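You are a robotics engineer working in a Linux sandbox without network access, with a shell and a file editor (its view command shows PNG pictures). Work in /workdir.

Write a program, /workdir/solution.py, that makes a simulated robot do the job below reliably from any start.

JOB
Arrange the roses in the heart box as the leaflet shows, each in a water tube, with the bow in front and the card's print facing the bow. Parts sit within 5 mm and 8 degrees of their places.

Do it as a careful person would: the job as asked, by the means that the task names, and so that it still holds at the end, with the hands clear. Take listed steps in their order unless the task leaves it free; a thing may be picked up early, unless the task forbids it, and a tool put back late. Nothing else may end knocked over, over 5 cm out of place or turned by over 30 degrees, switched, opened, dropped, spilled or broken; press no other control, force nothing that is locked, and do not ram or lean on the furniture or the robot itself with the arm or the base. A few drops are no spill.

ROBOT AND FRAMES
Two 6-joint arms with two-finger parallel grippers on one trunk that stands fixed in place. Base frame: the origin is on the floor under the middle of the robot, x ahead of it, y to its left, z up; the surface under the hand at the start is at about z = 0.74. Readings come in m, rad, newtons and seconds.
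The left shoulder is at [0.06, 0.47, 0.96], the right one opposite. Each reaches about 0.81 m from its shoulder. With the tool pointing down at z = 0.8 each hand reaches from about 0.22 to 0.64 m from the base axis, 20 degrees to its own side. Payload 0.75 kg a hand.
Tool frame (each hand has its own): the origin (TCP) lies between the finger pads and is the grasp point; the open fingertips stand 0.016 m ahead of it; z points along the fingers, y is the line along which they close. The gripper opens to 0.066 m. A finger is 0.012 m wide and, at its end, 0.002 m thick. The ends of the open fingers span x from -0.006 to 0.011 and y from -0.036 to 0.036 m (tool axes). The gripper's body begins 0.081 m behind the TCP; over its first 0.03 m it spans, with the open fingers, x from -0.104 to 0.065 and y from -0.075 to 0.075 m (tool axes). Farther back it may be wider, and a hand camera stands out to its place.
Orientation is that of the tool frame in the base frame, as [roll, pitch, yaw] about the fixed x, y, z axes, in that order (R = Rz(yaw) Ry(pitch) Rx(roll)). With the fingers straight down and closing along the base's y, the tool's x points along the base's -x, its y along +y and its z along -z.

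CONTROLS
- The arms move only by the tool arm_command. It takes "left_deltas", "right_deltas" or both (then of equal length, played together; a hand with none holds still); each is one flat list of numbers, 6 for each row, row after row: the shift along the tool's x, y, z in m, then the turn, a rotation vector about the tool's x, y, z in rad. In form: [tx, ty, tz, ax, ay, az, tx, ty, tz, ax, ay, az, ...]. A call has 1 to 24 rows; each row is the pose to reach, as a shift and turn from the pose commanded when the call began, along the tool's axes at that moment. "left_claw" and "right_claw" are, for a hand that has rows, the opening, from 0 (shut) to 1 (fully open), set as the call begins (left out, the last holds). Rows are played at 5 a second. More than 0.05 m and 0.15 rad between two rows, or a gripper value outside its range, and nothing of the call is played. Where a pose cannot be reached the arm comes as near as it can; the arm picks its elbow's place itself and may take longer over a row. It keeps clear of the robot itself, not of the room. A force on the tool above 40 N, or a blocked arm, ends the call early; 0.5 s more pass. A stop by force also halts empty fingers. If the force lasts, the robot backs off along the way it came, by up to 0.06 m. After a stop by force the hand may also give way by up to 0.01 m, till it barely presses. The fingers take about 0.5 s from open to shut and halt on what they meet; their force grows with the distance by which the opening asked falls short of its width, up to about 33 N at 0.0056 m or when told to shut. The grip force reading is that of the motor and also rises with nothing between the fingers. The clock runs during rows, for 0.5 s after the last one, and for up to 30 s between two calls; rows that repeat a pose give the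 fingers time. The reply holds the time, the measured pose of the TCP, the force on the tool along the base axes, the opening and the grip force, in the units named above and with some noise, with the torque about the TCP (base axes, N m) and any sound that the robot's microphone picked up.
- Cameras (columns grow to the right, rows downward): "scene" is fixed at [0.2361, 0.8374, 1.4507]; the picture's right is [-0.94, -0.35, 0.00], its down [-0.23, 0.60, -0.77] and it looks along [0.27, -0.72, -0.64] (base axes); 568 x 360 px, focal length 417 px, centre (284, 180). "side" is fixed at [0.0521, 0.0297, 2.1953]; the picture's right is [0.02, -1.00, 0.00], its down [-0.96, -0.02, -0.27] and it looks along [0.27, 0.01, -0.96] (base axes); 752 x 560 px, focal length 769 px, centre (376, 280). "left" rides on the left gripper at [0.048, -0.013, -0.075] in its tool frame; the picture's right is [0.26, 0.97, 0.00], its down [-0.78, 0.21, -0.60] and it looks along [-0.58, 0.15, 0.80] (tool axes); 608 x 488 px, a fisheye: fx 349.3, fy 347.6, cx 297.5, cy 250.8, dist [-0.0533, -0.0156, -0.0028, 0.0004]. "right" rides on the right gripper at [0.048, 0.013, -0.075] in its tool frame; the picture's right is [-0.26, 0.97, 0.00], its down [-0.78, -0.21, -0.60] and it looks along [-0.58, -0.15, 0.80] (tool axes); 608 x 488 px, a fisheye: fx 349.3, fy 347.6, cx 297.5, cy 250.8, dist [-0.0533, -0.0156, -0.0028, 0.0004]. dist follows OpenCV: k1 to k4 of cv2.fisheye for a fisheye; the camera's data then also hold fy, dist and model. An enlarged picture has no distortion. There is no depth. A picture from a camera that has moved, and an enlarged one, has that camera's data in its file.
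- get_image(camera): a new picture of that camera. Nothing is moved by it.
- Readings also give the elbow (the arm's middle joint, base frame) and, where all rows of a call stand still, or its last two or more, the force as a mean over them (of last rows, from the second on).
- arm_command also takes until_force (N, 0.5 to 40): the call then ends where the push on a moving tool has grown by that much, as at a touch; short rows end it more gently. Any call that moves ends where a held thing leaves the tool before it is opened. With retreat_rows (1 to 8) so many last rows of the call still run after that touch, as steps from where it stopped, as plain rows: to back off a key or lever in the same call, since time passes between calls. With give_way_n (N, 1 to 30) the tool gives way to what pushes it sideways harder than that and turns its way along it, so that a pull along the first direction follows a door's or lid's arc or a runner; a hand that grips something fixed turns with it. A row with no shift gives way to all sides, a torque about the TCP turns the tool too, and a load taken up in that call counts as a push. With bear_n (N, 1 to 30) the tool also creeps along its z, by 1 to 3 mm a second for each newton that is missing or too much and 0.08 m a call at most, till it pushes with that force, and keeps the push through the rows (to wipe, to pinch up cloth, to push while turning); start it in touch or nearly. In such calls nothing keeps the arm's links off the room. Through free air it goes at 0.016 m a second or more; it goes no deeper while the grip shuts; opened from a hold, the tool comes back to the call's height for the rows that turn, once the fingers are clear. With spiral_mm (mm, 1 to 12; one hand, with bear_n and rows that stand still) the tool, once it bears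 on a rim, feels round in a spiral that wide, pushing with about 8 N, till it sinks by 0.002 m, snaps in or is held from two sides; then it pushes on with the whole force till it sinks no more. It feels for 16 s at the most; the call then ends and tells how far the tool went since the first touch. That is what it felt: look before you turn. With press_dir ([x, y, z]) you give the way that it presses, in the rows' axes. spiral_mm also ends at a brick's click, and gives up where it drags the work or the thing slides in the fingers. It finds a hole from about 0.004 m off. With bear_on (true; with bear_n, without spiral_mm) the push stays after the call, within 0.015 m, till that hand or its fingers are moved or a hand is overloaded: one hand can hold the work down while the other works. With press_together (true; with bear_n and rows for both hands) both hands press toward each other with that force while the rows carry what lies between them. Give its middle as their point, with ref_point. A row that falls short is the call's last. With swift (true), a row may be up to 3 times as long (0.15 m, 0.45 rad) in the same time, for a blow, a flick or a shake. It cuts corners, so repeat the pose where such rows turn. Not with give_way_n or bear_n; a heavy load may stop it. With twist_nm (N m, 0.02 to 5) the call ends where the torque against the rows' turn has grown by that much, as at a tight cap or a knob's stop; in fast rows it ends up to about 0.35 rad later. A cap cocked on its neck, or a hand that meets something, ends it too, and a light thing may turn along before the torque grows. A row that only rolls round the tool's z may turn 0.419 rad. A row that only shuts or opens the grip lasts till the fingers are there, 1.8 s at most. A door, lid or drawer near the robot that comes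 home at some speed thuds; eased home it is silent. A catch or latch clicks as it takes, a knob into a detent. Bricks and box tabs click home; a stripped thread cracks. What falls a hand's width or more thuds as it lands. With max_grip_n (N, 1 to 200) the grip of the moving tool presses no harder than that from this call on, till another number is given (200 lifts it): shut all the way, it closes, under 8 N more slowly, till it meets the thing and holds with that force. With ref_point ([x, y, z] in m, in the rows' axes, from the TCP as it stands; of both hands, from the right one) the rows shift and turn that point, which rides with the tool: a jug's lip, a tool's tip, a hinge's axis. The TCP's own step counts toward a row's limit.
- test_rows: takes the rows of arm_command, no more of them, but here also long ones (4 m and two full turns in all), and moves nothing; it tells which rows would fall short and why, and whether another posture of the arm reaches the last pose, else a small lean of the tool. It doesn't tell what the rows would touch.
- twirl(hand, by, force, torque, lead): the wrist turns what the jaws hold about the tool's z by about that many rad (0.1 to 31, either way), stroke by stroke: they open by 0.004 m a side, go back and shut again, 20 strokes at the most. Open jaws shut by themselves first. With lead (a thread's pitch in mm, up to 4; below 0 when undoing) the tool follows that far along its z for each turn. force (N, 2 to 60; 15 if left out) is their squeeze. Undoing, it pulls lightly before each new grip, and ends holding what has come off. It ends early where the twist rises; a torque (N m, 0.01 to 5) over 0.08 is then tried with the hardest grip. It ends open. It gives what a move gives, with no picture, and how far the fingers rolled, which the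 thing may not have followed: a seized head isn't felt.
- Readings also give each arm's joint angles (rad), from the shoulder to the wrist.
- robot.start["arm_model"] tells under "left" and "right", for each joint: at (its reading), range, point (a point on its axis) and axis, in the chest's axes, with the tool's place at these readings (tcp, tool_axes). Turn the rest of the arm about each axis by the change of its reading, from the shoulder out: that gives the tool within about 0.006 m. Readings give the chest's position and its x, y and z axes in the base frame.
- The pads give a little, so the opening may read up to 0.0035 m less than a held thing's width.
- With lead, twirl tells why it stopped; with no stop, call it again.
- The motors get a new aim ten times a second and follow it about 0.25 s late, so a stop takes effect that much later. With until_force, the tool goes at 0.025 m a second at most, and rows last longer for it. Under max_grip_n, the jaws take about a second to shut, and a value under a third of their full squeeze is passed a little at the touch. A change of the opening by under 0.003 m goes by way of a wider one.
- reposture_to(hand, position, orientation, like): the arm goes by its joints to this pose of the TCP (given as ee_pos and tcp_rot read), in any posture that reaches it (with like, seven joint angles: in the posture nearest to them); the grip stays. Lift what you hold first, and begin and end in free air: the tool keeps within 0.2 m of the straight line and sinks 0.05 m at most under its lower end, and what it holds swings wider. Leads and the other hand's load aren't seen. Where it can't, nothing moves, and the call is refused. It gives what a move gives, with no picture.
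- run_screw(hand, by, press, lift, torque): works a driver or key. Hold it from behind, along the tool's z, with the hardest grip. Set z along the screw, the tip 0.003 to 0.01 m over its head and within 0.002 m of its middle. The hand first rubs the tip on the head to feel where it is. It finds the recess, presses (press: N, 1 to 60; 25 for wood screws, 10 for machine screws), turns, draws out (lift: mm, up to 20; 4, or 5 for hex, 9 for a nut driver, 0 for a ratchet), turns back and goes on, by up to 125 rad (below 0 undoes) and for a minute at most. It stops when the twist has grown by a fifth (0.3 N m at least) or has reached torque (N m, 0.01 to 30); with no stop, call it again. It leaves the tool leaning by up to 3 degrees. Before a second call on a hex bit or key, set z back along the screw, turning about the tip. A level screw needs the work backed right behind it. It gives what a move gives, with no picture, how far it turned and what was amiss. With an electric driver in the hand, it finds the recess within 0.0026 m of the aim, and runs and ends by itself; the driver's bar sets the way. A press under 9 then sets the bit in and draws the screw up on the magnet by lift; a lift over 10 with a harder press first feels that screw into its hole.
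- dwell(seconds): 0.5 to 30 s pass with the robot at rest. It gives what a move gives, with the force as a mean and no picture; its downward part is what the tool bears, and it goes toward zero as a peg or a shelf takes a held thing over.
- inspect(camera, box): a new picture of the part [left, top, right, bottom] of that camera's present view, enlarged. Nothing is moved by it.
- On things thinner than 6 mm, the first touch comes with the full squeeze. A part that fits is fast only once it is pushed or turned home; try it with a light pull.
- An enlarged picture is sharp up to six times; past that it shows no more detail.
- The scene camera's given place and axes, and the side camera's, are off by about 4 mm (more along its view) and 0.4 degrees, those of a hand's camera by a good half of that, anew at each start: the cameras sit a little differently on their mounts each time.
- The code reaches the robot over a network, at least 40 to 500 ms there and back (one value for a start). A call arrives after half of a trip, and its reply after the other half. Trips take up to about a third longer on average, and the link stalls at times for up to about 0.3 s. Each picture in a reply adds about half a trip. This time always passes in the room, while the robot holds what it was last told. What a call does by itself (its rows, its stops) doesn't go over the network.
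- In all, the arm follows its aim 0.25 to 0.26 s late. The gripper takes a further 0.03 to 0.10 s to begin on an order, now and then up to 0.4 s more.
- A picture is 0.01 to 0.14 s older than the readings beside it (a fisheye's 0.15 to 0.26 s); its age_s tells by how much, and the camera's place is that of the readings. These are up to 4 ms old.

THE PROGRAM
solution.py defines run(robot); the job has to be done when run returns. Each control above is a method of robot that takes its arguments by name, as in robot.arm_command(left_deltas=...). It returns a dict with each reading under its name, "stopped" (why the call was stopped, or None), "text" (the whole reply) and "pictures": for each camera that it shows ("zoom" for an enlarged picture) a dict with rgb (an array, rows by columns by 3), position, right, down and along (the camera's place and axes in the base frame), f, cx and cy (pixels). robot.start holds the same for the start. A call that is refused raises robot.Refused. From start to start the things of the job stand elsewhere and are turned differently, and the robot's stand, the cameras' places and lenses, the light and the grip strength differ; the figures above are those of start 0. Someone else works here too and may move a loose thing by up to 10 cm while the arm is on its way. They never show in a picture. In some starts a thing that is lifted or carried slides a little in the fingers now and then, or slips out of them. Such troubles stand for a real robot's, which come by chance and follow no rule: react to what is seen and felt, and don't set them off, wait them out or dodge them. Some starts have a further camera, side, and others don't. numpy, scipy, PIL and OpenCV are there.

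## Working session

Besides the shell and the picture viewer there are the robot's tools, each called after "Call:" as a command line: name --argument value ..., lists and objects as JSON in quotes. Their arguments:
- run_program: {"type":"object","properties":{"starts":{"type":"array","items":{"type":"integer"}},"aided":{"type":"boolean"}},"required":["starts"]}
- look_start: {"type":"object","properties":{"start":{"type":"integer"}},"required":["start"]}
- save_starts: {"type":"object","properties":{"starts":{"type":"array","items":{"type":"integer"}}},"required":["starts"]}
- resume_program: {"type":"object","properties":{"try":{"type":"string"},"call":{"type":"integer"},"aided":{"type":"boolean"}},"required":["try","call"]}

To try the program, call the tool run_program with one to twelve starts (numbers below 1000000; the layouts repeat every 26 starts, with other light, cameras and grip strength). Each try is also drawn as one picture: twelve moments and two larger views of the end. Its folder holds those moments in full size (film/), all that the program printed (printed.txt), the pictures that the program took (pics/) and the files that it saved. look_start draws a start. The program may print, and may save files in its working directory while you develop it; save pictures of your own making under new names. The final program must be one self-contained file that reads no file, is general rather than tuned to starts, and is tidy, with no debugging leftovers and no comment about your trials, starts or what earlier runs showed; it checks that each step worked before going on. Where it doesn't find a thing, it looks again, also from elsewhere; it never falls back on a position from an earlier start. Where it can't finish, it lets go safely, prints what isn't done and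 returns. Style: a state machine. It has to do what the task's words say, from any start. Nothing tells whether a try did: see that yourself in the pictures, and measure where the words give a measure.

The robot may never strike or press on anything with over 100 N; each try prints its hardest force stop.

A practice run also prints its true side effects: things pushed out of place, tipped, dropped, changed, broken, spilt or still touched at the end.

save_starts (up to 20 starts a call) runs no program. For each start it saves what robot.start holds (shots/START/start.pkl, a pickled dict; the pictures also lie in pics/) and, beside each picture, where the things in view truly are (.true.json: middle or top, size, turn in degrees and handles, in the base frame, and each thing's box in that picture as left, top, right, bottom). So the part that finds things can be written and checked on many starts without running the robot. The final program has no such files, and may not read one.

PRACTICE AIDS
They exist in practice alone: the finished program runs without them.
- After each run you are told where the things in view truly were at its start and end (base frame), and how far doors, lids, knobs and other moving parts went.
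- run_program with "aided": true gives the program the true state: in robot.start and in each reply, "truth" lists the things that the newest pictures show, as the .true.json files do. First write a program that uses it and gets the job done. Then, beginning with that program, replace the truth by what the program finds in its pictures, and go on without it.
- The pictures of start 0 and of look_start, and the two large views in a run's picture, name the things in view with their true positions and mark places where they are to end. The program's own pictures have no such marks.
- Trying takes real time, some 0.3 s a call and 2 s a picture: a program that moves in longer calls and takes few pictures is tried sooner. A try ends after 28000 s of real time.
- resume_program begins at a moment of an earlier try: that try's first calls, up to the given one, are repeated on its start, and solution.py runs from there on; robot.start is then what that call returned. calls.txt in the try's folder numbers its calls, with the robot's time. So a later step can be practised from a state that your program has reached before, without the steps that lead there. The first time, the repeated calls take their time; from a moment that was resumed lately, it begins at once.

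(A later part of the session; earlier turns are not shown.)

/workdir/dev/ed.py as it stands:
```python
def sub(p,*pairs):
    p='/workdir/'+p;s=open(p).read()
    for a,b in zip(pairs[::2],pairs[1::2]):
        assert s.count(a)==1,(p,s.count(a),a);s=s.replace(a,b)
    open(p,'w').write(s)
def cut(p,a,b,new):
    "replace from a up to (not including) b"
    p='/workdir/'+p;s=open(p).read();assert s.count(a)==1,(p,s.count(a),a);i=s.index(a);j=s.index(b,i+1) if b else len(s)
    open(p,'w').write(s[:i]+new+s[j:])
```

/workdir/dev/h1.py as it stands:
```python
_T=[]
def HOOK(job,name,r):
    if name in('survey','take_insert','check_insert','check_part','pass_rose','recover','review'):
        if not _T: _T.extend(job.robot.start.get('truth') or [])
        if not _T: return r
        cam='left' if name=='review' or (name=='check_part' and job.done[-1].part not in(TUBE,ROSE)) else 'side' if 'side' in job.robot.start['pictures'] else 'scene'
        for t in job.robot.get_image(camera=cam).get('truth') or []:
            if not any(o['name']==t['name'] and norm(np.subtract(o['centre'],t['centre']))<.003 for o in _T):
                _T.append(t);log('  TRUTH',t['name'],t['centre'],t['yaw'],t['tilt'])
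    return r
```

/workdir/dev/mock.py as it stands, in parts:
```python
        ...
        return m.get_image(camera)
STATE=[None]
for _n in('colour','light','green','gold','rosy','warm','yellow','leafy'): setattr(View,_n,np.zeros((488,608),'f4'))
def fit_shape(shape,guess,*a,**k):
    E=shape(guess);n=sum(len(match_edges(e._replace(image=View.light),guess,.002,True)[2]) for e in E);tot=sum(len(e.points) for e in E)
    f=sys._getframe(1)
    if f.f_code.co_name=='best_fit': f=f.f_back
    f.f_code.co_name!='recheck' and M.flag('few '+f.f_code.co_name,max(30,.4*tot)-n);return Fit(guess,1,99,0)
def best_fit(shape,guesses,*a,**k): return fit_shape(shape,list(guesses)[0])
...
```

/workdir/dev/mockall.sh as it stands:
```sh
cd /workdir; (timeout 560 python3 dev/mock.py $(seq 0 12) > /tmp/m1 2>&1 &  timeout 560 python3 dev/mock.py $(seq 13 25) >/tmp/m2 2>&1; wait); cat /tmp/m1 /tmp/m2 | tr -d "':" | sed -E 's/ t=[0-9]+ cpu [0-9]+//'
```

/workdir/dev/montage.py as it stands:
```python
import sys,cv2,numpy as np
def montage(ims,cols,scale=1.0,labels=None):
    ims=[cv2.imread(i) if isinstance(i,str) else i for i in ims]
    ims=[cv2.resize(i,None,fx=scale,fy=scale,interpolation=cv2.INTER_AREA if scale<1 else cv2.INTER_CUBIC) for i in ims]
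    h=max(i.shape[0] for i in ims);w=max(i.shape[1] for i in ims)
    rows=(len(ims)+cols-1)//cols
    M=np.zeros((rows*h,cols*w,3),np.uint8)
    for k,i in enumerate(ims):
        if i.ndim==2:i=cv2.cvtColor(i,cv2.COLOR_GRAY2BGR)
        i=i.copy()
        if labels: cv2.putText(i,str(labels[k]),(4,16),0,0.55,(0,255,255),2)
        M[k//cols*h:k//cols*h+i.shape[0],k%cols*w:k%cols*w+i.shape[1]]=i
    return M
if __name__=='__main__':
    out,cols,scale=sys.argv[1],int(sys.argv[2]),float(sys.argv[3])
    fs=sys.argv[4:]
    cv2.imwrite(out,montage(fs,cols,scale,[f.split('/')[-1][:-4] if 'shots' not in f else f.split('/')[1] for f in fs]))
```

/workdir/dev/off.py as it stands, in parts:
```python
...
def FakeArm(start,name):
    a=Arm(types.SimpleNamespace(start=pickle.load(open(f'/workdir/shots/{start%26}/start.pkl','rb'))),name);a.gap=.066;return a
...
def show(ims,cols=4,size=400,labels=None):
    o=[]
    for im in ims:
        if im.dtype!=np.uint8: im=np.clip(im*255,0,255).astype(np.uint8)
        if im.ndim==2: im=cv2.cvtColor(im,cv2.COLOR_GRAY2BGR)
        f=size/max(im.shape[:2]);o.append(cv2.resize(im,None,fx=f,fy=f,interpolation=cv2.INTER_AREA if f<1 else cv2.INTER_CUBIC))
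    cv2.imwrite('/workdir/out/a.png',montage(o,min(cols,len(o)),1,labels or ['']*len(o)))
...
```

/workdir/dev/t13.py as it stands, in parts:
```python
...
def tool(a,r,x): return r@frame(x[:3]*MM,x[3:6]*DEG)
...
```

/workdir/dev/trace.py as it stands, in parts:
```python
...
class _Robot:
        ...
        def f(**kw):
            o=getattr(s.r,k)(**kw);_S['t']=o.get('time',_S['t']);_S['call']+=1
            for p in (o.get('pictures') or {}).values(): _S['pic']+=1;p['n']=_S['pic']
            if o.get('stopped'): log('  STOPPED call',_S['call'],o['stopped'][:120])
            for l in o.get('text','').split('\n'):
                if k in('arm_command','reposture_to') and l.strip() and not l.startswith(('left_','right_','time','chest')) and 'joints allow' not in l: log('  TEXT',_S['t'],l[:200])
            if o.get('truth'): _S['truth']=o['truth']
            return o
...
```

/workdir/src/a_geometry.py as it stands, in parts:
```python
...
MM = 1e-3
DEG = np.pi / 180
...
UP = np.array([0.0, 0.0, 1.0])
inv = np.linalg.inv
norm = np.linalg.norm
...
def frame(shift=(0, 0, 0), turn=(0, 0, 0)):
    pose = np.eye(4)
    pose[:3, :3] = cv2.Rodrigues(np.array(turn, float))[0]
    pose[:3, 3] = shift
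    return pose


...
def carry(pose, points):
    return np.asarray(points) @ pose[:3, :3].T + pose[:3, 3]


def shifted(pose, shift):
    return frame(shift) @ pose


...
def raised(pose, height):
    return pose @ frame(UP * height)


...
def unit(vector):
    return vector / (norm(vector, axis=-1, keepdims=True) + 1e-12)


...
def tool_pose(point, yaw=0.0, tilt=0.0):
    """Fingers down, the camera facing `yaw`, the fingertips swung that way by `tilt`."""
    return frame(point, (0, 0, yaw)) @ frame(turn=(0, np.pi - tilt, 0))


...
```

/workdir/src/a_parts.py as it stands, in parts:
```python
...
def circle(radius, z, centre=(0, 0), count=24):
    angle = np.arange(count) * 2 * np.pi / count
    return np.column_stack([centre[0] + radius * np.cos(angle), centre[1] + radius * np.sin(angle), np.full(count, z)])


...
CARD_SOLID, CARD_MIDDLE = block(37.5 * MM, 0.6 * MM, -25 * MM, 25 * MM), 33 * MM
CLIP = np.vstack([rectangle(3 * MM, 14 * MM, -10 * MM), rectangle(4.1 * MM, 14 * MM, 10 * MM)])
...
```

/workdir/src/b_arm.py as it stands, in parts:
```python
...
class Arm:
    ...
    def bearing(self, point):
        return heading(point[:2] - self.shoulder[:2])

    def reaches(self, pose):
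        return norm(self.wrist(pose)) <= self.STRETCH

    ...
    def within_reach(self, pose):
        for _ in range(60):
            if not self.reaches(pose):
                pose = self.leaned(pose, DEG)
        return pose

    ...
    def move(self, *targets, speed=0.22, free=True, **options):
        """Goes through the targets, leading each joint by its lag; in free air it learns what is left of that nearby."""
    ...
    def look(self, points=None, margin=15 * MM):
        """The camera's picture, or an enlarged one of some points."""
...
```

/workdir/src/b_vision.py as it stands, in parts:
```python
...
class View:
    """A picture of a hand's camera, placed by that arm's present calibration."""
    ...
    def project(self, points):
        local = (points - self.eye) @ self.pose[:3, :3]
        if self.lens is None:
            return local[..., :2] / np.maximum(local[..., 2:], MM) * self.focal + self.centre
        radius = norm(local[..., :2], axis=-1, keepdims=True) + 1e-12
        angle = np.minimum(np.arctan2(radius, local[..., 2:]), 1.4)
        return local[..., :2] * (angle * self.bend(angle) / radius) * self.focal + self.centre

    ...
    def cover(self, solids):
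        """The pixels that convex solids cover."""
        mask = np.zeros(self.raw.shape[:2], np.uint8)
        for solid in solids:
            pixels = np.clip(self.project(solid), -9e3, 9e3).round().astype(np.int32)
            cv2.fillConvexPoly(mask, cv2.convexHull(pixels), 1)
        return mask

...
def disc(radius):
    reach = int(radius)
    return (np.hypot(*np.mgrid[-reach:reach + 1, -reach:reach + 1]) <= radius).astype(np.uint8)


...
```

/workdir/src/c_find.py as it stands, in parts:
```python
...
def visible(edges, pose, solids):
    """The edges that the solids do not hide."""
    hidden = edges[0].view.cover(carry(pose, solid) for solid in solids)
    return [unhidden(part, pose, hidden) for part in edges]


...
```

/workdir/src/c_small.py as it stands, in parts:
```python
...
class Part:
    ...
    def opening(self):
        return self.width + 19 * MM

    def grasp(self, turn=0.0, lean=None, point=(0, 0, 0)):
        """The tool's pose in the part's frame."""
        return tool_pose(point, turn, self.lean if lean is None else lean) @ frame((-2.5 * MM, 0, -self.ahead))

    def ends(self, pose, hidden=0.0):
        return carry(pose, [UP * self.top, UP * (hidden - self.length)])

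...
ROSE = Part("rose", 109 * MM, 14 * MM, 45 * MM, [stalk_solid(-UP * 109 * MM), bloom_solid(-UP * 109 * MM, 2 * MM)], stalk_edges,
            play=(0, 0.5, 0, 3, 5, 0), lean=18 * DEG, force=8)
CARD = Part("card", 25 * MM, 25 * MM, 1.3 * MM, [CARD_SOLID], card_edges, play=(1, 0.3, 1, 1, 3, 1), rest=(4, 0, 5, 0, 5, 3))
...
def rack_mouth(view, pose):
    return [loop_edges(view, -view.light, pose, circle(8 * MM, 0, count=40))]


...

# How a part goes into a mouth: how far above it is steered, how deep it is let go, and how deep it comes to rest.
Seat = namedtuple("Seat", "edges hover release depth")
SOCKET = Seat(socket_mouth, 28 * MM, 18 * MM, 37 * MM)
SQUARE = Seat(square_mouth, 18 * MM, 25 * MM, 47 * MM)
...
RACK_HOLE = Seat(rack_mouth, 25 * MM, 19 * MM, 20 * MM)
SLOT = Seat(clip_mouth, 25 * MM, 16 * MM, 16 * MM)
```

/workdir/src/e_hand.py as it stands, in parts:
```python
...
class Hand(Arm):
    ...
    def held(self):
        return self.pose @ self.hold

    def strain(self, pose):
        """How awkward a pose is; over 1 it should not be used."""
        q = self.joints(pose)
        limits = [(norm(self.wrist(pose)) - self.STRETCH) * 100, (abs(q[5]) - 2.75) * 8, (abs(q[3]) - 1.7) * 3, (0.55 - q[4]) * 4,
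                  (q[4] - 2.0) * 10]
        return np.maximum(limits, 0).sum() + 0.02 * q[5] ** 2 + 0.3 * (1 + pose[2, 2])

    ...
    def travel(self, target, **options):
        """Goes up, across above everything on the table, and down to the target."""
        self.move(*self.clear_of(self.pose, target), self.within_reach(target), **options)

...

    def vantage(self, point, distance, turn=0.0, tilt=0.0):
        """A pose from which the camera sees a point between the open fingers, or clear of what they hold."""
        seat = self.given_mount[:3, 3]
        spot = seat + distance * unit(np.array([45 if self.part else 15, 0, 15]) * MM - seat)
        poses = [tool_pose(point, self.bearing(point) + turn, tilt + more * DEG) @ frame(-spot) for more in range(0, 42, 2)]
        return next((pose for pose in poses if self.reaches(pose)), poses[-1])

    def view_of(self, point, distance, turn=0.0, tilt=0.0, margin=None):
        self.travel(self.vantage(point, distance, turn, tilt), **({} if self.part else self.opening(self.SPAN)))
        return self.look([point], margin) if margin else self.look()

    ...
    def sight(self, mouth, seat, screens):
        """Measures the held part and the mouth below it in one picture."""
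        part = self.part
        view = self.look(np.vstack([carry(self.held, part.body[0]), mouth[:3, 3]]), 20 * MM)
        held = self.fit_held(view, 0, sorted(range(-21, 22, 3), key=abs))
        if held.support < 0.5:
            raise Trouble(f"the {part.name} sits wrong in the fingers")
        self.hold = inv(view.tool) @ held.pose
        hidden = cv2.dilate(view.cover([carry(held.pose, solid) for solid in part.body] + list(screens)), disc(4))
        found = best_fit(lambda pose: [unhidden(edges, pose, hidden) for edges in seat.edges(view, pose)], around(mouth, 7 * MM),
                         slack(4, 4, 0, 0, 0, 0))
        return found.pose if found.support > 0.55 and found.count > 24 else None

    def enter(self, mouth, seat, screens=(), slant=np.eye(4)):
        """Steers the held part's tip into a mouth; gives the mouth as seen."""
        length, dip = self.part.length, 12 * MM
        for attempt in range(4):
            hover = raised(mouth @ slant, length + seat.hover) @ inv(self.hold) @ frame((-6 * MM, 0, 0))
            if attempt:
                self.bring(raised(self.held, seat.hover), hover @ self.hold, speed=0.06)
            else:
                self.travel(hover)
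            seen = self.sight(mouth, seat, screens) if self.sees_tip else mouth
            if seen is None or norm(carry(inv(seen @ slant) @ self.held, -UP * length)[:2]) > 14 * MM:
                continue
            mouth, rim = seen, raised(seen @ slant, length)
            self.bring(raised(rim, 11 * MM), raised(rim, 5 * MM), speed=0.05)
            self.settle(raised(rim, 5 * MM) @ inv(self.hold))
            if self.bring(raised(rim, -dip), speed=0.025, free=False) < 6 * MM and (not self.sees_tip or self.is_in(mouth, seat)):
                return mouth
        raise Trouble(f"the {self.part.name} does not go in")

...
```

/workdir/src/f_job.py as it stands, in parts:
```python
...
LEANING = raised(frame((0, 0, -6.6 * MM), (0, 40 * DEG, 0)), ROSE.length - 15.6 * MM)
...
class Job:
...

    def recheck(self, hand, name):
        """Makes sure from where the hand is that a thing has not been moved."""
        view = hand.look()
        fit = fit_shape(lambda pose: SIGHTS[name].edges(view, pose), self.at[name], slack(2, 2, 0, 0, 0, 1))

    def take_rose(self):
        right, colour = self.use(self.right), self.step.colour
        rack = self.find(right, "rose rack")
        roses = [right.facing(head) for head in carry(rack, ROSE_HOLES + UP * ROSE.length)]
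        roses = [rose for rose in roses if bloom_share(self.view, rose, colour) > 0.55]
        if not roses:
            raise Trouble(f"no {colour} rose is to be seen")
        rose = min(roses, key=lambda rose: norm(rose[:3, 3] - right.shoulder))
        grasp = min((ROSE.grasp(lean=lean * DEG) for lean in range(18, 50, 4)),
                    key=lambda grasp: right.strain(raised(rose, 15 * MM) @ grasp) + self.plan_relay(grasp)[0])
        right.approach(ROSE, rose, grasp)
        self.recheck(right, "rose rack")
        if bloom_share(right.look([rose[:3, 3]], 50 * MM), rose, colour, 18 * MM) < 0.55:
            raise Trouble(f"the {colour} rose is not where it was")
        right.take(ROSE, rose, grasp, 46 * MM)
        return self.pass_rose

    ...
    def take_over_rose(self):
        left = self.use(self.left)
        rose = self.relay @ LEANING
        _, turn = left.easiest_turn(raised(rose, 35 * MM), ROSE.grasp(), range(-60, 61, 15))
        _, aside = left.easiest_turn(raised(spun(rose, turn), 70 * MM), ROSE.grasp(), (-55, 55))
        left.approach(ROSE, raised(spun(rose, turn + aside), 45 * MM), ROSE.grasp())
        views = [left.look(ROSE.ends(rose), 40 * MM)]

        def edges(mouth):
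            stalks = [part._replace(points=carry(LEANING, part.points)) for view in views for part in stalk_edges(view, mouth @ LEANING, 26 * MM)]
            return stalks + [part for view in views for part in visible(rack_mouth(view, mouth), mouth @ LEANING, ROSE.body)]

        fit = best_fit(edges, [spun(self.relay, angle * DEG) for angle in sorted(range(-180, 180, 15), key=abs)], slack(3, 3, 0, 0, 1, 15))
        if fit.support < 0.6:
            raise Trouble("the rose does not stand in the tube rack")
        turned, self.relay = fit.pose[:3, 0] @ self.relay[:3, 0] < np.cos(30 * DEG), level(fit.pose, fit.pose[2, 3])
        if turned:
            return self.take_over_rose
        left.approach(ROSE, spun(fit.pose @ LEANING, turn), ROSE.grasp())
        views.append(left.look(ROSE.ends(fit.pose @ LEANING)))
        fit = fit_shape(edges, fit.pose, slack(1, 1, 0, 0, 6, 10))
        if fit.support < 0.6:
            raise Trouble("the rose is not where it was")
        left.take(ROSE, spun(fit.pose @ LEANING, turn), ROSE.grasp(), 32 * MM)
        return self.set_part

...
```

```bash
cd /workdir; cat dev/ed.py dev/off.py dev/fits.py dev/resume.py; python3 - <<'E'
exec(open('dev/ed.py').read())
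sub('src/f_job.py','visible(rack_mouth(view, mouth), mouth @ LEANING, ROSE.body)','visible(rack_mouth(view, mouth), mouth, [carry(LEANING, solid) for solid in ROSE.body])')
sub('dev/mock.py',"""    f.f_code.co_name!='recheck' and""","""    if os.environ.get('DRAW') and os.environ['DRAW'] in STATE[0]+' '+f.f_code.co_name:
        v=E[-1].view;im=np.dstack([v.clear*120+60]*3).astype('u1')
        for e in E:
            if e.view is v:
                for p in v.project(carry(guess,e.points)): cv2.circle(im,tuple(int(x) for x in p),1,(0,0,255),-1)
        cv2.putText(im,'%s %d/%d'%(f.f_code.co_name,n,tot),(10,30),0,.8,(0,255,0),2);IMS.append(im)
    f.f_code.co_name!='recheck' and""","STATE=[None]","STATE=[None];IMS=[]")
open('dev/mock.py','a').write("""
if IMS:
    IMS=IMS[:6];IMS+=[IMS[0]*0]*(-len(IMS)%3);cv2.imwrite('/workdir/out/a.png',cv2.resize(np.vstack([np.hstack(IMS[i:i+3]) for i in range(0,len(IMS),3)]),None,fx=.7,fy=.7,interpolation=cv2.INTER_AREA))
""")
E
DRAW=take_over python3 dev/mock.py 0
```

```text
def sub(p,*pairs):
    p='/workdir/'+p;s=open(p).read()
    for a,b in zip(pairs[::2],pairs[1::2]):
        assert s.count(a)==1,(p,s.count(a),a);s=s.replace(a,b)
    open(p,'w').write(s)
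def cut(p,a,b,new):
    "replace from a up to (not including) b"
    p='/workdir/'+p;s=open(p).read();assert s.count(a)==1,(p,s.count(a),a);i=s.index(a);j=s.index(b,i+1) if b else len(s)
    open(p,'w').write(s[:i]+new+s[j:])
import json,glob,pickle,sys,os
sys.path.insert(0,'/workdir/dev')
from montage import montage
for _f in sorted(glob.glob('/workdir/src/*.py')): exec(compile(open(_f).read(),_f,'exec'))
np.set_printoptions(suppress=True,linewidth=170,precision=2)
def loadpic(f):
    d=json.load(open(f[:-4]+'.json'));d['rgb']=cv2.imread(f)[:,:,::-1].copy();return d
def readpose(r,h): return frame(r[h+'_ee_pos'],Rotation.from_euler('xyz',r[h+'_tcp_rot']).as_rotvec())
import types
def FakeArm(start,name):
    a=Arm(types.SimpleNamespace(start=pickle.load(open(f'/workdir/shots/{start%26}/start.pkl','rb'))),name);a.gap=.066;return a
def draw(view,edges,pose,k=2,img=None,col=(0,255,255),gamma=.7):
    if img is None: img=cv2.resize((255*(view.raw[:,:,::-1]/255)**gamma).astype(np.uint8),None,fx=k,fy=k,interpolation=cv2.INTER_CUBIC)
    for e in edges:
        if hasattr(e,'points') and e.view is not view: continue
        P=e.points if hasattr(e,'points') else e
        for u in view.project(carry(pose,P)):
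            if abs(u).max()<5e3: cv2.circle(img,tuple(int(x) for x in ((u+.5)*k-.5)*8),8 if k>1 else 6,col,-1,cv2.LINE_AA,3)
    return img
def crop(img,view,P,k,pad=20,size=None):
    u=view.project(P);a=np.clip(u.min(0)-pad,0,view.size-10);b=np.clip(u.max(0)+pad,a+5,view.size)
    c=img[int(a[1]*k):int(b[1]*k),int(a[0]*k):int(b[0]*k)]
    if size: f=size/max(c.shape[:2]);c=cv2.resize(c,None,fx=f,fy=f,interpolation=cv2.INTER_AREA if f<1 else cv2.INTER_CUBIC)
    return c
def vv(T): return twist(T)*np.r_[[1e3]*3,[1/DEG]*3]
def dataset(start,run='008'):
    d=f'/workdir/runs/{run}_start{start}';tags=json.load(open(d+'/tags.json'));fs=[f for f in sorted(glob.glob(d+'/pics/*.png')) if '/000_' not in f]
    return [(t,f.split('_')[-1][:-4],f) for t,f in zip(tags,fs)],json.load(open(d+'/truth.json'))
S8=(0,2,8,10,11,12,16,19)
def calarm(s,n):
    a=FakeArm(s,n);a.zero,a.mount,a.gains=pickle.load(open('/workdir/out/cal2.pkl','rb'))[s][n];a.knows_fingers=True;return a
def truthposes(tr):
    tu=np.array([t['centre'] for t in tr if 'water' in t['name']]);K=(tu[3]+tu[4])/2
    H=lambda t:flat(*t['centre'][:2],(t['yaw']+90)*DEG)@frame((.0365,0,0))
    return dict(tubes=flat(*K[:2],heading(tu[3]-tu[0])+np.pi/2),box=H(tr[0]),insert=H(tr[1]))
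def ls(build,x0,reach,n=3):
    x=np.array(x0,float)
    for it in range(n):
        ms=[]
        for e,pose in build(x):
            u=e.view.project(carry(pose,e.points));keep=np.all((u>3)&(u<e.view.size-4),1)&(sample(e.view.clear,u)>.9)
            e2,f,w=match_edges(e,pose,reach/(it+1),True);ms.append((keep,e2.normals,f,w))
        r=least_squares(lambda y:np.concatenate([np.sum((e.view.project(carry(p,e.points[k]))-f)*N,1)*w for (e,p),(k,N,f,w) in zip(build(y),ms)]+[(y-x0)*.1]),x,loss='cauchy',f_scale=.5,max_nfev=12);x=r.x
    return x
import functools
@functools.lru_cache(None)
def rundata(r):
    d='/workdir/runs/'+r.replace('_','_start')
    return pickle.load(open(d+'/fits.pkl','rb')),[f for f in sorted(glob.glob(d+'/pics/*.png'),key=lambda f:int(f.split('/')[-1].split('_')[0])) if '/000_' not in f]
def load(r,i,pic=None):
    FS,P=rundata(r);F=FS[i];a=FakeArm(0,F['arm'][0]);_,a.zero,a.mount,a.gains,a.gap,a.given_mount=F['arm'];a.knows_fingers=True
    return View(a,loadpic(P[(pic or F['pic'])-1])),F
def show(ims,cols=4,size=400,labels=None):
    o=[]
    for im in ims:
        if im.dtype!=np.uint8: im=np.clip(im*255,0,255).astype(np.uint8)
        if im.ndim==2: im=cv2.cvtColor(im,cv2.COLOR_GRAY2BGR)
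        f=size/max(im.shape[:2]);o.append(cv2.resize(im,None,fx=f,fy=f,interpolation=cv2.INTER_AREA if f<1 else cv2.INTER_CUBIC))
    cv2.imwrite('/workdir/out/a.png',montage(o,min(cols,len(o)),1,labels or ['']*len(o)))
def rectify(v,pose,ys,zs,k=5,grid=10):
    Y,Z=np.meshgrid(np.arange(ys[1],ys[0],-1/k),np.arange(zs[1],zs[0],-1/k));im=sample(v.raw,v.project(carry(pose,np.dstack([0*Y,Y,Z])*MM)))[:,:,::-1].copy()
    for y in range(-200,200,grid):
        for z in range(-200,200,grid): cv2.circle(im,(int((ys[1]-y)*k),int((zs[1]-z)*k)),2 if y and z%50 else 3,(255,0,255),-1)
    return im
"""python3 dev/fits.py RUN_startS:i,j,k ... [-s size] [-c cols] [-w]   -> out/a.png"""
import os;os.system("rm -f /workdir/out/a.png")
import sys,glob,pickle,cv2,numpy as np
sys.path.insert(0,'/workdir/dev')
from montage import montage
def pics(d): return [f for f in sorted(glob.glob(d+'/pics/*.png'),key=lambda f:int(f.split('/')[-1].split('_')[0])) if '/000_' not in f]
def tile(d,F,size,whole=False):
    im=cv2.imread(pics(d)[F['pic']-1]);im=(255*(im/255)**.75).astype(np.uint8);u=F['px'];H,W=im.shape[:2];ins=u[((u>0)&(u<[W,H])).all(1)]
    if whole or len(ins)<2: c=np.array([W,H])/2;r=W/2
    else: c=(ins.min(0)+ins.max(0))/2;r=max(np.ptp(ins,axis=0).max()*.6,90)
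    k=size/2/r;im=cv2.warpAffine(im,np.float32([[k,0,size/2-k*c[0]],[0,k,size/2-k*c[1]]]),(size,size),flags=cv2.INTER_CUBIC)
    for p in (ins-c)*k+size/2: cv2.circle(im,tuple(int(x*8) for x in p),7,(255,0,255),-1,cv2.LINE_AA,3)
    return im
if __name__=='__main__':
    a=sys.argv[1:];opt=lambda k,d:int(a[a.index(k)+1]) if k in a else d;ims=[];L=[]
    for x in a:
        if ':' not in x: continue
        r,idx=x.split(':');d='/workdir/runs/'+r.replace('_','_start');FS=pickle.load(open(d+'/fits.pkl','rb'))
        for part in idx.split(','):
            rng=range(int(part.split('..')[0]),int(part.split('..')[1])+1) if '..' in part else [int(part)]
            for i in rng: ims.append(tile(d,FS[i],opt('-s',380),'-w' in a));L.append('%s #%d %s %.2f'%(r.split('_')[1],i,FS[i]['who'][:9],FS[i]['support']))
    cv2.imwrite('/workdir/out/a.png',montage(ims,min(opt('-c',4),len(ims)),1,L))
"""resume.py RUN_START CALL [state] -> dev/_resume.py"""
import sys,pickle,base64,zlib
S=pickle.load(open('/workdir/runs/'+sys.argv[1].replace('_','_start',1)+'/states.pkl','rb'));c=int(sys.argv[2]);n,b=S[c]
if len(sys.argv)>3: n=sys.argv[3]
open('/workdir/dev/_resume.py','w').write(f'''
import base64,zlib
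_S['call']={c}
Job.__init__=lambda s,r:_restore(s,r,zlib.decompress(base64.b64decode({base64.b64encode(zlib.compress(b))!r})))
Job.survey=Job.{n}
''')
0 t=906 cpu 10 {'take_over_rose': {'few take_over_rose': 2.0}, 'take_card': {'lean': 40.11}, 'set_part card': {'few sight': 14.0, 'few fit_held': 19.4}}
```

View /workdir/out/a.png

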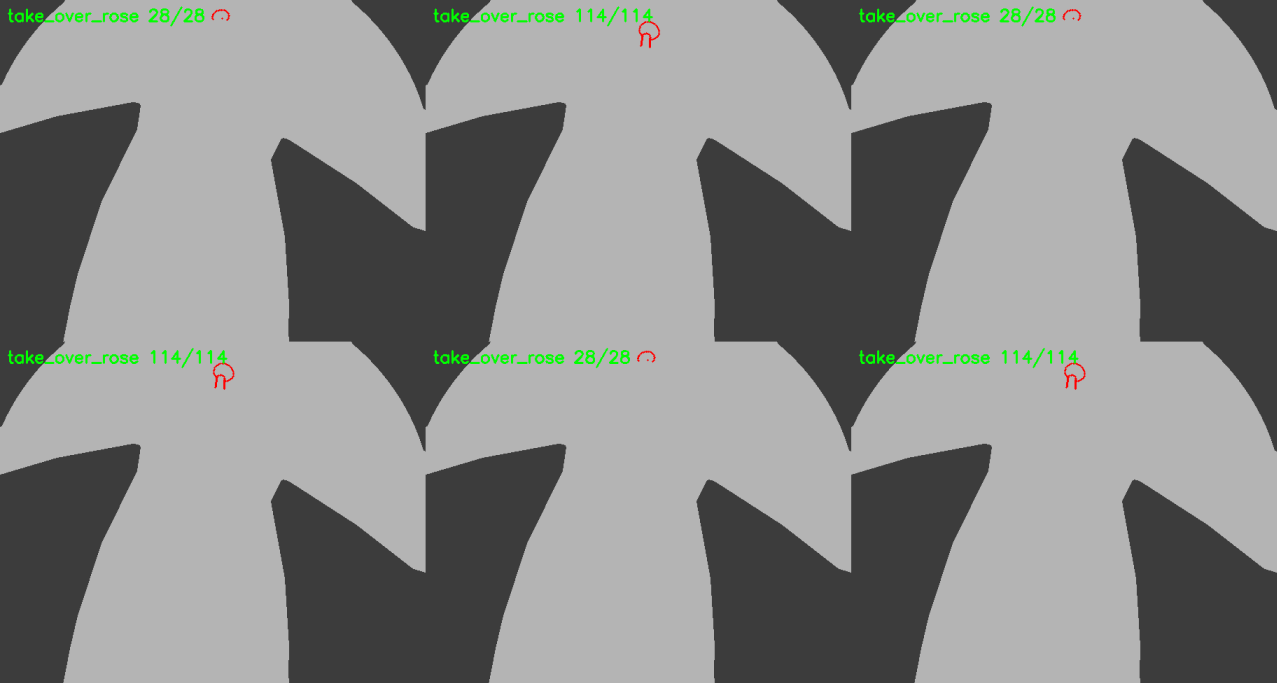

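```bash
cd /workdir; python3 - <<'E'
exec(open('dev/ed.py').read())
cut('src/e_hand.py','    def vantage(','    def view_of(','''    def standoff(self, distance):
        """The tool's pose about a point that the camera sees between the open fingers, or clear of what they hold."""
        seat = self.given_mount[:3, 3]
        return frame(-seat - distance * unit(np.array([45 if self.part else 15, 0, 15]) * MM - seat))

    def vantage(self, point, distance, turn=0.0, tilt=0.0):
        poses = [tool_pose(point, self.bearing(point) + turn, tilt + more * DEG) @ self.standoff(distance) for more in range(0, 42, 2)]
        return next((pose for pose in poses if self.reaches(pose)), poses[-1])

''')
sub('src/e_hand.py','(q[4] - 2.0) * 10]','(q[4] - 2.0) * 10, (q[1] - 1.15) * 20]')
cut('src/f_job.py','        _, aside = left.easiest_turn','        views = [left.look(ROSE.ends(rose), 40','''        left.travel(min((rose @ tool_pose(-UP * 50 * MM, turn + aside * DEG, 22 * DEG) @ left.standoff(0.2) for aside in (-55, 55)), key=left.strain),
                    **left.opening(left.SPAN))
''')
E
DRAW=take_over python3 dev/mock.py 0; cp out/a.png out/b.png;  DRAW=card python3 dev/mock.py 0; python3 -c "
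import cv2,numpy as np
a=cv2.imread('/workdir/out/a.png');b=cv2.imread('/workdir/out/b.png');cv2.imwrite('/workdir/out/a.png',np.vstack([b[:341],a]))"
```

```text
0 t=865 cpu 9 {'take_over_rose': {'lq4lo': 0.009}, 'take_card': {'lean': 40.11}, 'set_part card': {'few sight': 14.0, 'few fit_held': 19.4}}
0 t=865 cpu 11 {'take_over_rose': {'lq4lo': 0.009}, 'take_card': {'lean': 40.11}, 'set_part card': {'few sight': 14.0, 'few fit_held': 19.4}}
```

View /workdir/out/a.png

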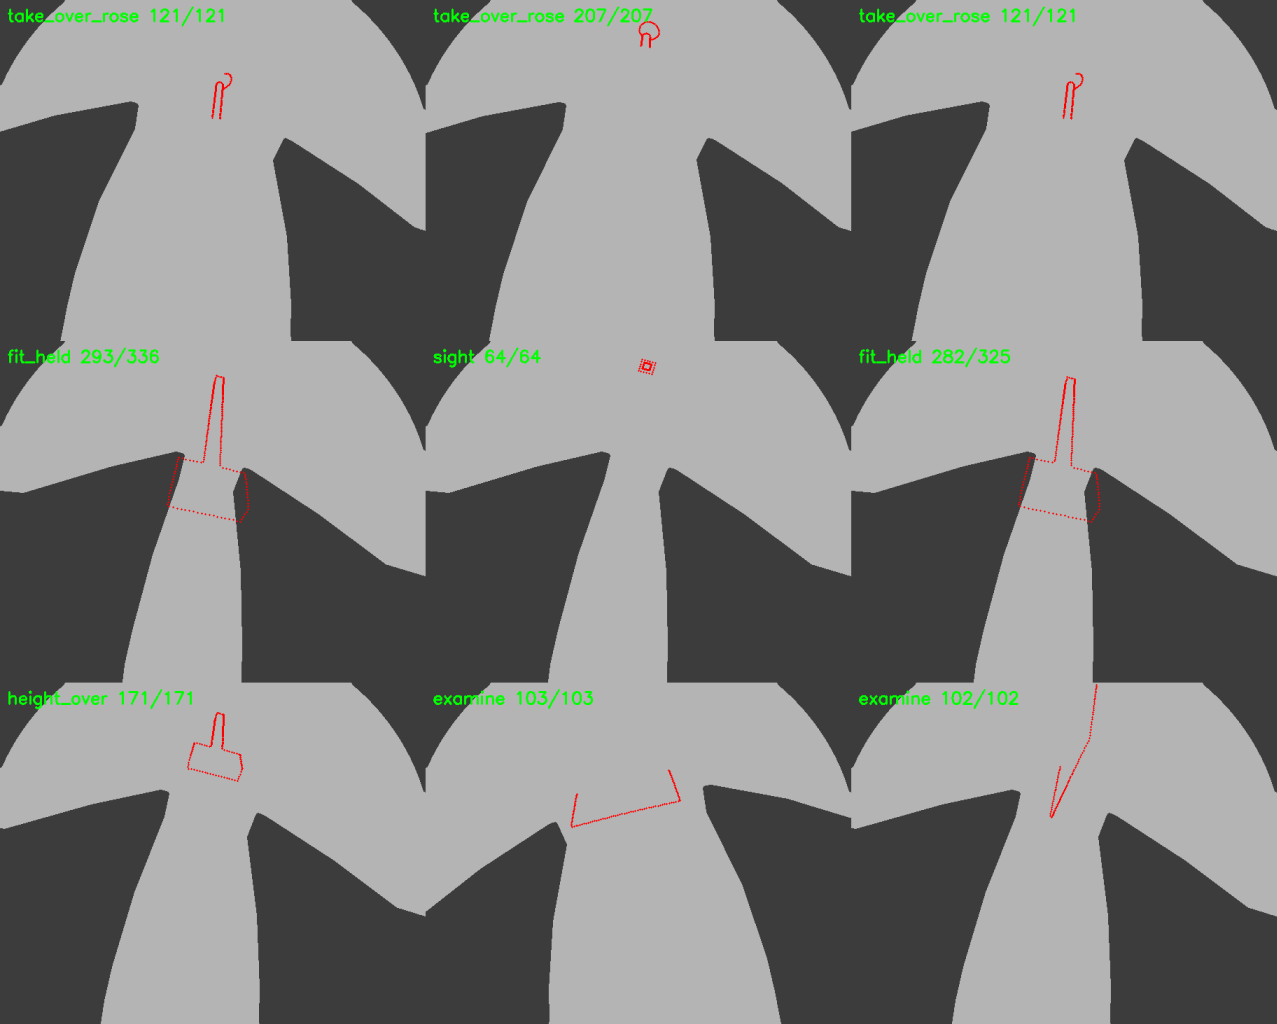

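```bash
cd /workdir; sed -i 's/IMS=IMS\[:6\]/IMS=IMS[int(os.environ.get("FROM",0)):][:6]/' dev/mock.py; FROM=3 DRAW="set_part card" python3 dev/mock.py 0
```

```text
0 t=865 cpu 8 {'take_over_rose': {'lq4lo': 0.009}, 'take_card': {'lean': 40.11}, 'set_part card': {'few sight': 14.0, 'few fit_held': 19.4}}
```

View /workdir/out/a.png

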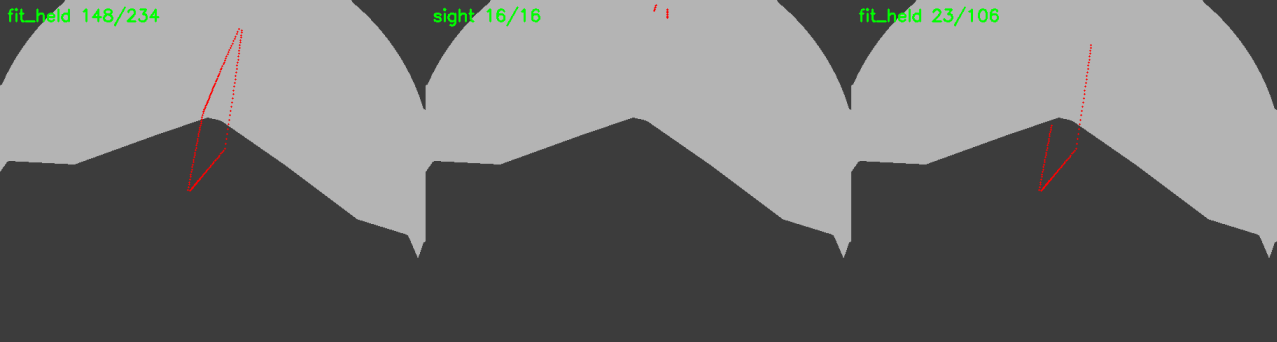

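```bash
cd /workdir; python3 - <<'E'
exec(open('dev/ed.py').read())
cut('src/c_small.py','# How a part goes into a mouth','SOCKET = Seat','''# How a part goes into a mouth: how far above it is steered, how deep it is let go, how deep it comes to rest,
# and how far aside the tool waits, so that the part does not hide the mouth.
Seat = namedtuple("Seat", "edges hover release depth aside", defaults=[(-6 * MM, 0, 0)])
''')
sub('src/c_small.py','SLOT = Seat(clip_mouth, 25 * MM, 16 * MM, 16 * MM)','SLOT = Seat(clip_mouth, 30 * MM, 16 * MM, 16 * MM, (22 * MM, 12 * MM, 0))')
cut('src/e_hand.py','        length, dip = self.part.length','            mouth, rim = seen','''        length, dip = self.part.length, 12 * MM

        def hover(mouth):
            return raised(mouth @ slant, length + seat.hover) @ inv(self.hold) @ frame(seat.aside)

        self.travel(hover(mouth))
        for attempt in range(4):
            if attempt:
                self.move(shifted(self.pose, UP * seat.hover), self.within_reach(hover(mouth)), speed=0.06)
            seen = self.sight(mouth, seat, screens) if self.sees_tip else mouth
            if seen is None:
                continue
''')
sub('src/e_hand.py','''raised(seen @ slant, length)
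''','''raised(seen @ slant, length)
            if norm(carry((hover(mouth) - self.pose) @ self.hold, -UP * length)) > 12 * MM:
                continue
''')
cut('src/f_job.py','    def recheck(','    def take_rose','')
sub('src/f_job.py','        self.recheck(right, "rose rack")\n','')
E
bash dev/mockall.sh
```

```text
0 {take_over_rose {lq4lo 0.009}, take_card {lean 40.11}, set_part card {few sight 29.0, few fit_held 19.4}}
1 {take_card {lean 40.11}, set_part card {few sight 29.0, few fit_held 19.4}}
2 {take_card {lean 14.898}, set_part card {few sight 16.0, few fit_held 11.4}}
3 {take_card {lean 14.898}, set_part card {few sight 17.0, few fit_held 11.4}}
4 {take_rose {lean 25.785}, take_card {lean 14.898}, set_part card {few sight 16.0, few fit_held 11.4}}
5 {take_rose {lean 25.785}, take_card {lean 29.796}, set_part card {few sight 25.0, few fit_held 16.4}}
6 {take_card {lean 14.898}, set_part card {few sight 16.0, few fit_held 11.4}}
7 {lay_insert {lq4lo 0.033}, take_over_rose {lq4lo 0.027}, take_card {lean 29.796}, set_part card {few sight 25.0, few fit_held 16.4}}
8 {take_rose {lean 45.84}, pass_rose {rreach 0.004}, take_card {lean 14.898}, set_part card {few sight 16.0, few fit_held 11.4}}
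9 {take_card {lean 40.11}, set_part card {few sight 29.0, few fit_held 19.4}}
10 {take_card {lean 40.11}, set_part card {few sight 29.0, few fit_held 19.4}}
11 {lay_insert {lq4lo 0.001}, take_rose {lean 25.785}, lend_stand {lent 1.0}, take_card {lean 14.898}, set_part card {few sight 16.0, few fit_held 11.4}}
12 {take_rose {lean 37.818}, take_card {lean 34.953}, set_part card {few sight 25.0, few fit_held 18.4}}
13 {take_card {lean 40.11}, set_part card {few sight 30.0, few fit_held 19.4}}
14 {take_card {lean 34.953}, set_part card {few sight 26.0, few fit_held 18.4}}
15 {take_card {lean 34.953}, set_part card {few sight 27.0, few fit_held 18.4}}
16 {lend_stand {lent 1.0}, take_card {lean 14.898}, set_part card {few sight 16.0, few fit_held 11.4}}
17 {take_rose {lean 33.807}, take_card {lean 34.953}, set_part card {few sight 27.0, few fit_held 18.4}}
18 {take_card {lean 14.898}, set_part card {few sight 16.0, few fit_held 11.4}}
19 {lend_stand {lent 1.0}, take_card {lean 14.898}, set_part card {few sight 17.0, few fit_held 11.4}}
20 {take_card {lean 40.11}, set_part card {few sight 29.0, few fit_held 19.4}}
21 {take_card {lean 20.055}, set_part card {few sight 20.0, few fit_held 12.4}}
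22 {take_card {lean 14.898}, set_part card {few sight 16.0, few fit_held 11.4}}
23 {take_card {lean 34.953}, set_part card {few sight 27.0, few fit_held 18.4}}
24 {take_card {lean 25.212}, set_part card {few sight 22.0, few fit_held 14.4}}
25 {take_card {lean 14.898}, set_part card {few sight 16.0, few fit_held 11.4}}
```

```bash
cd /workdir; cat > /tmp/t.py <<'E'
exec(open('/workdir/dev/off.py').read())
a=FakeArm(0,'left');a.knows_fingers=True;a.gap=.001
v=View(a,a.camera,a.read);ims=[]
for lean in (15,30,42):
  for aside in ((-6,0),(22,12),(0,20)):
    g=CARD.grasp(0,lean*DEG,np.array([-12,0,16])*MM);card=v.tool@inv(g)
    mouth=v.tool@frame((-aside[0]*MM,-aside[1]*MM,0))@inv(g)@frame(-UP*(.025+.03))
    im=np.dstack([v.clear*120+60]*3).astype('u1');im[v.cover([carry(mouth,CLIP[:,[1,0,2]]-UP*.01)])>0]=(0,200,255);im[...,0][v.cover([carry(card,CARD_SOLID)])>0]=255
    ims.append(im[:250,150:450])
show(ims,3,300)
E
python3 /tmp/t.py
```

```text
(no output)
```

View /workdir/out/a.png

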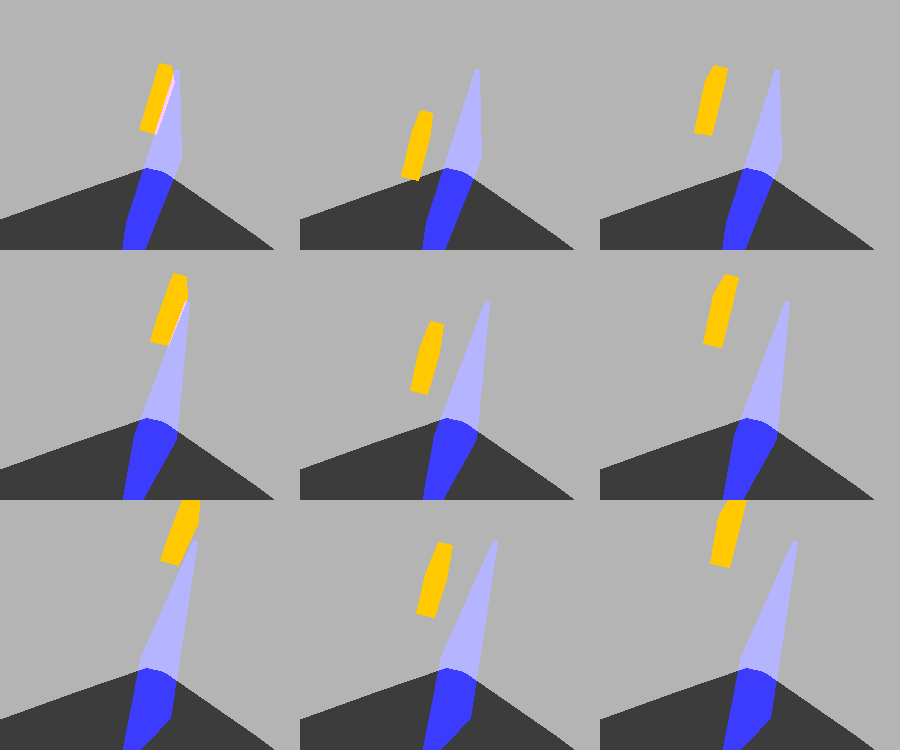

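```bash
cd /workdir; python3 - <<'E'
exec(open('dev/ed.py').read())
sub('src/c_small.py','(22 * MM, 12 * MM, 0)','(16 * MM, 12 * MM, 0)')
sub('src/e_hand.py','''        hidden = cv2.dilate(view.cover([carry(held.pose, solid) for solid in part.body] + list(screens)), disc(4))
''','''        screens = [carry(held.pose, solid) for solid in part.body] + [solid for solid in screens if solid[:, 2].max() > mouth[2, 3]]
        hidden = cv2.dilate(view.cover(screens), disc(4))
''')
E
python3 dev/mock.py 0 2 13; dev/mk.sh dev/trace.py dev/h1.py
```

```text
0 t=863 cpu 8 {'take_over_rose': {'lq4lo': 0.009}, 'take_card': {'lean': 40.11}, 'set_part card': {'few fit_held': 19.4}}
2 t=777 cpu 7 {'take_card': {'lean': 14.898}, 'set_part card': {'few fit_held': 11.4}}
13 t=864 cpu 7 {'take_card': {'lean': 40.11}, 'set_part card': {'few fit_held': 19.4}}
```

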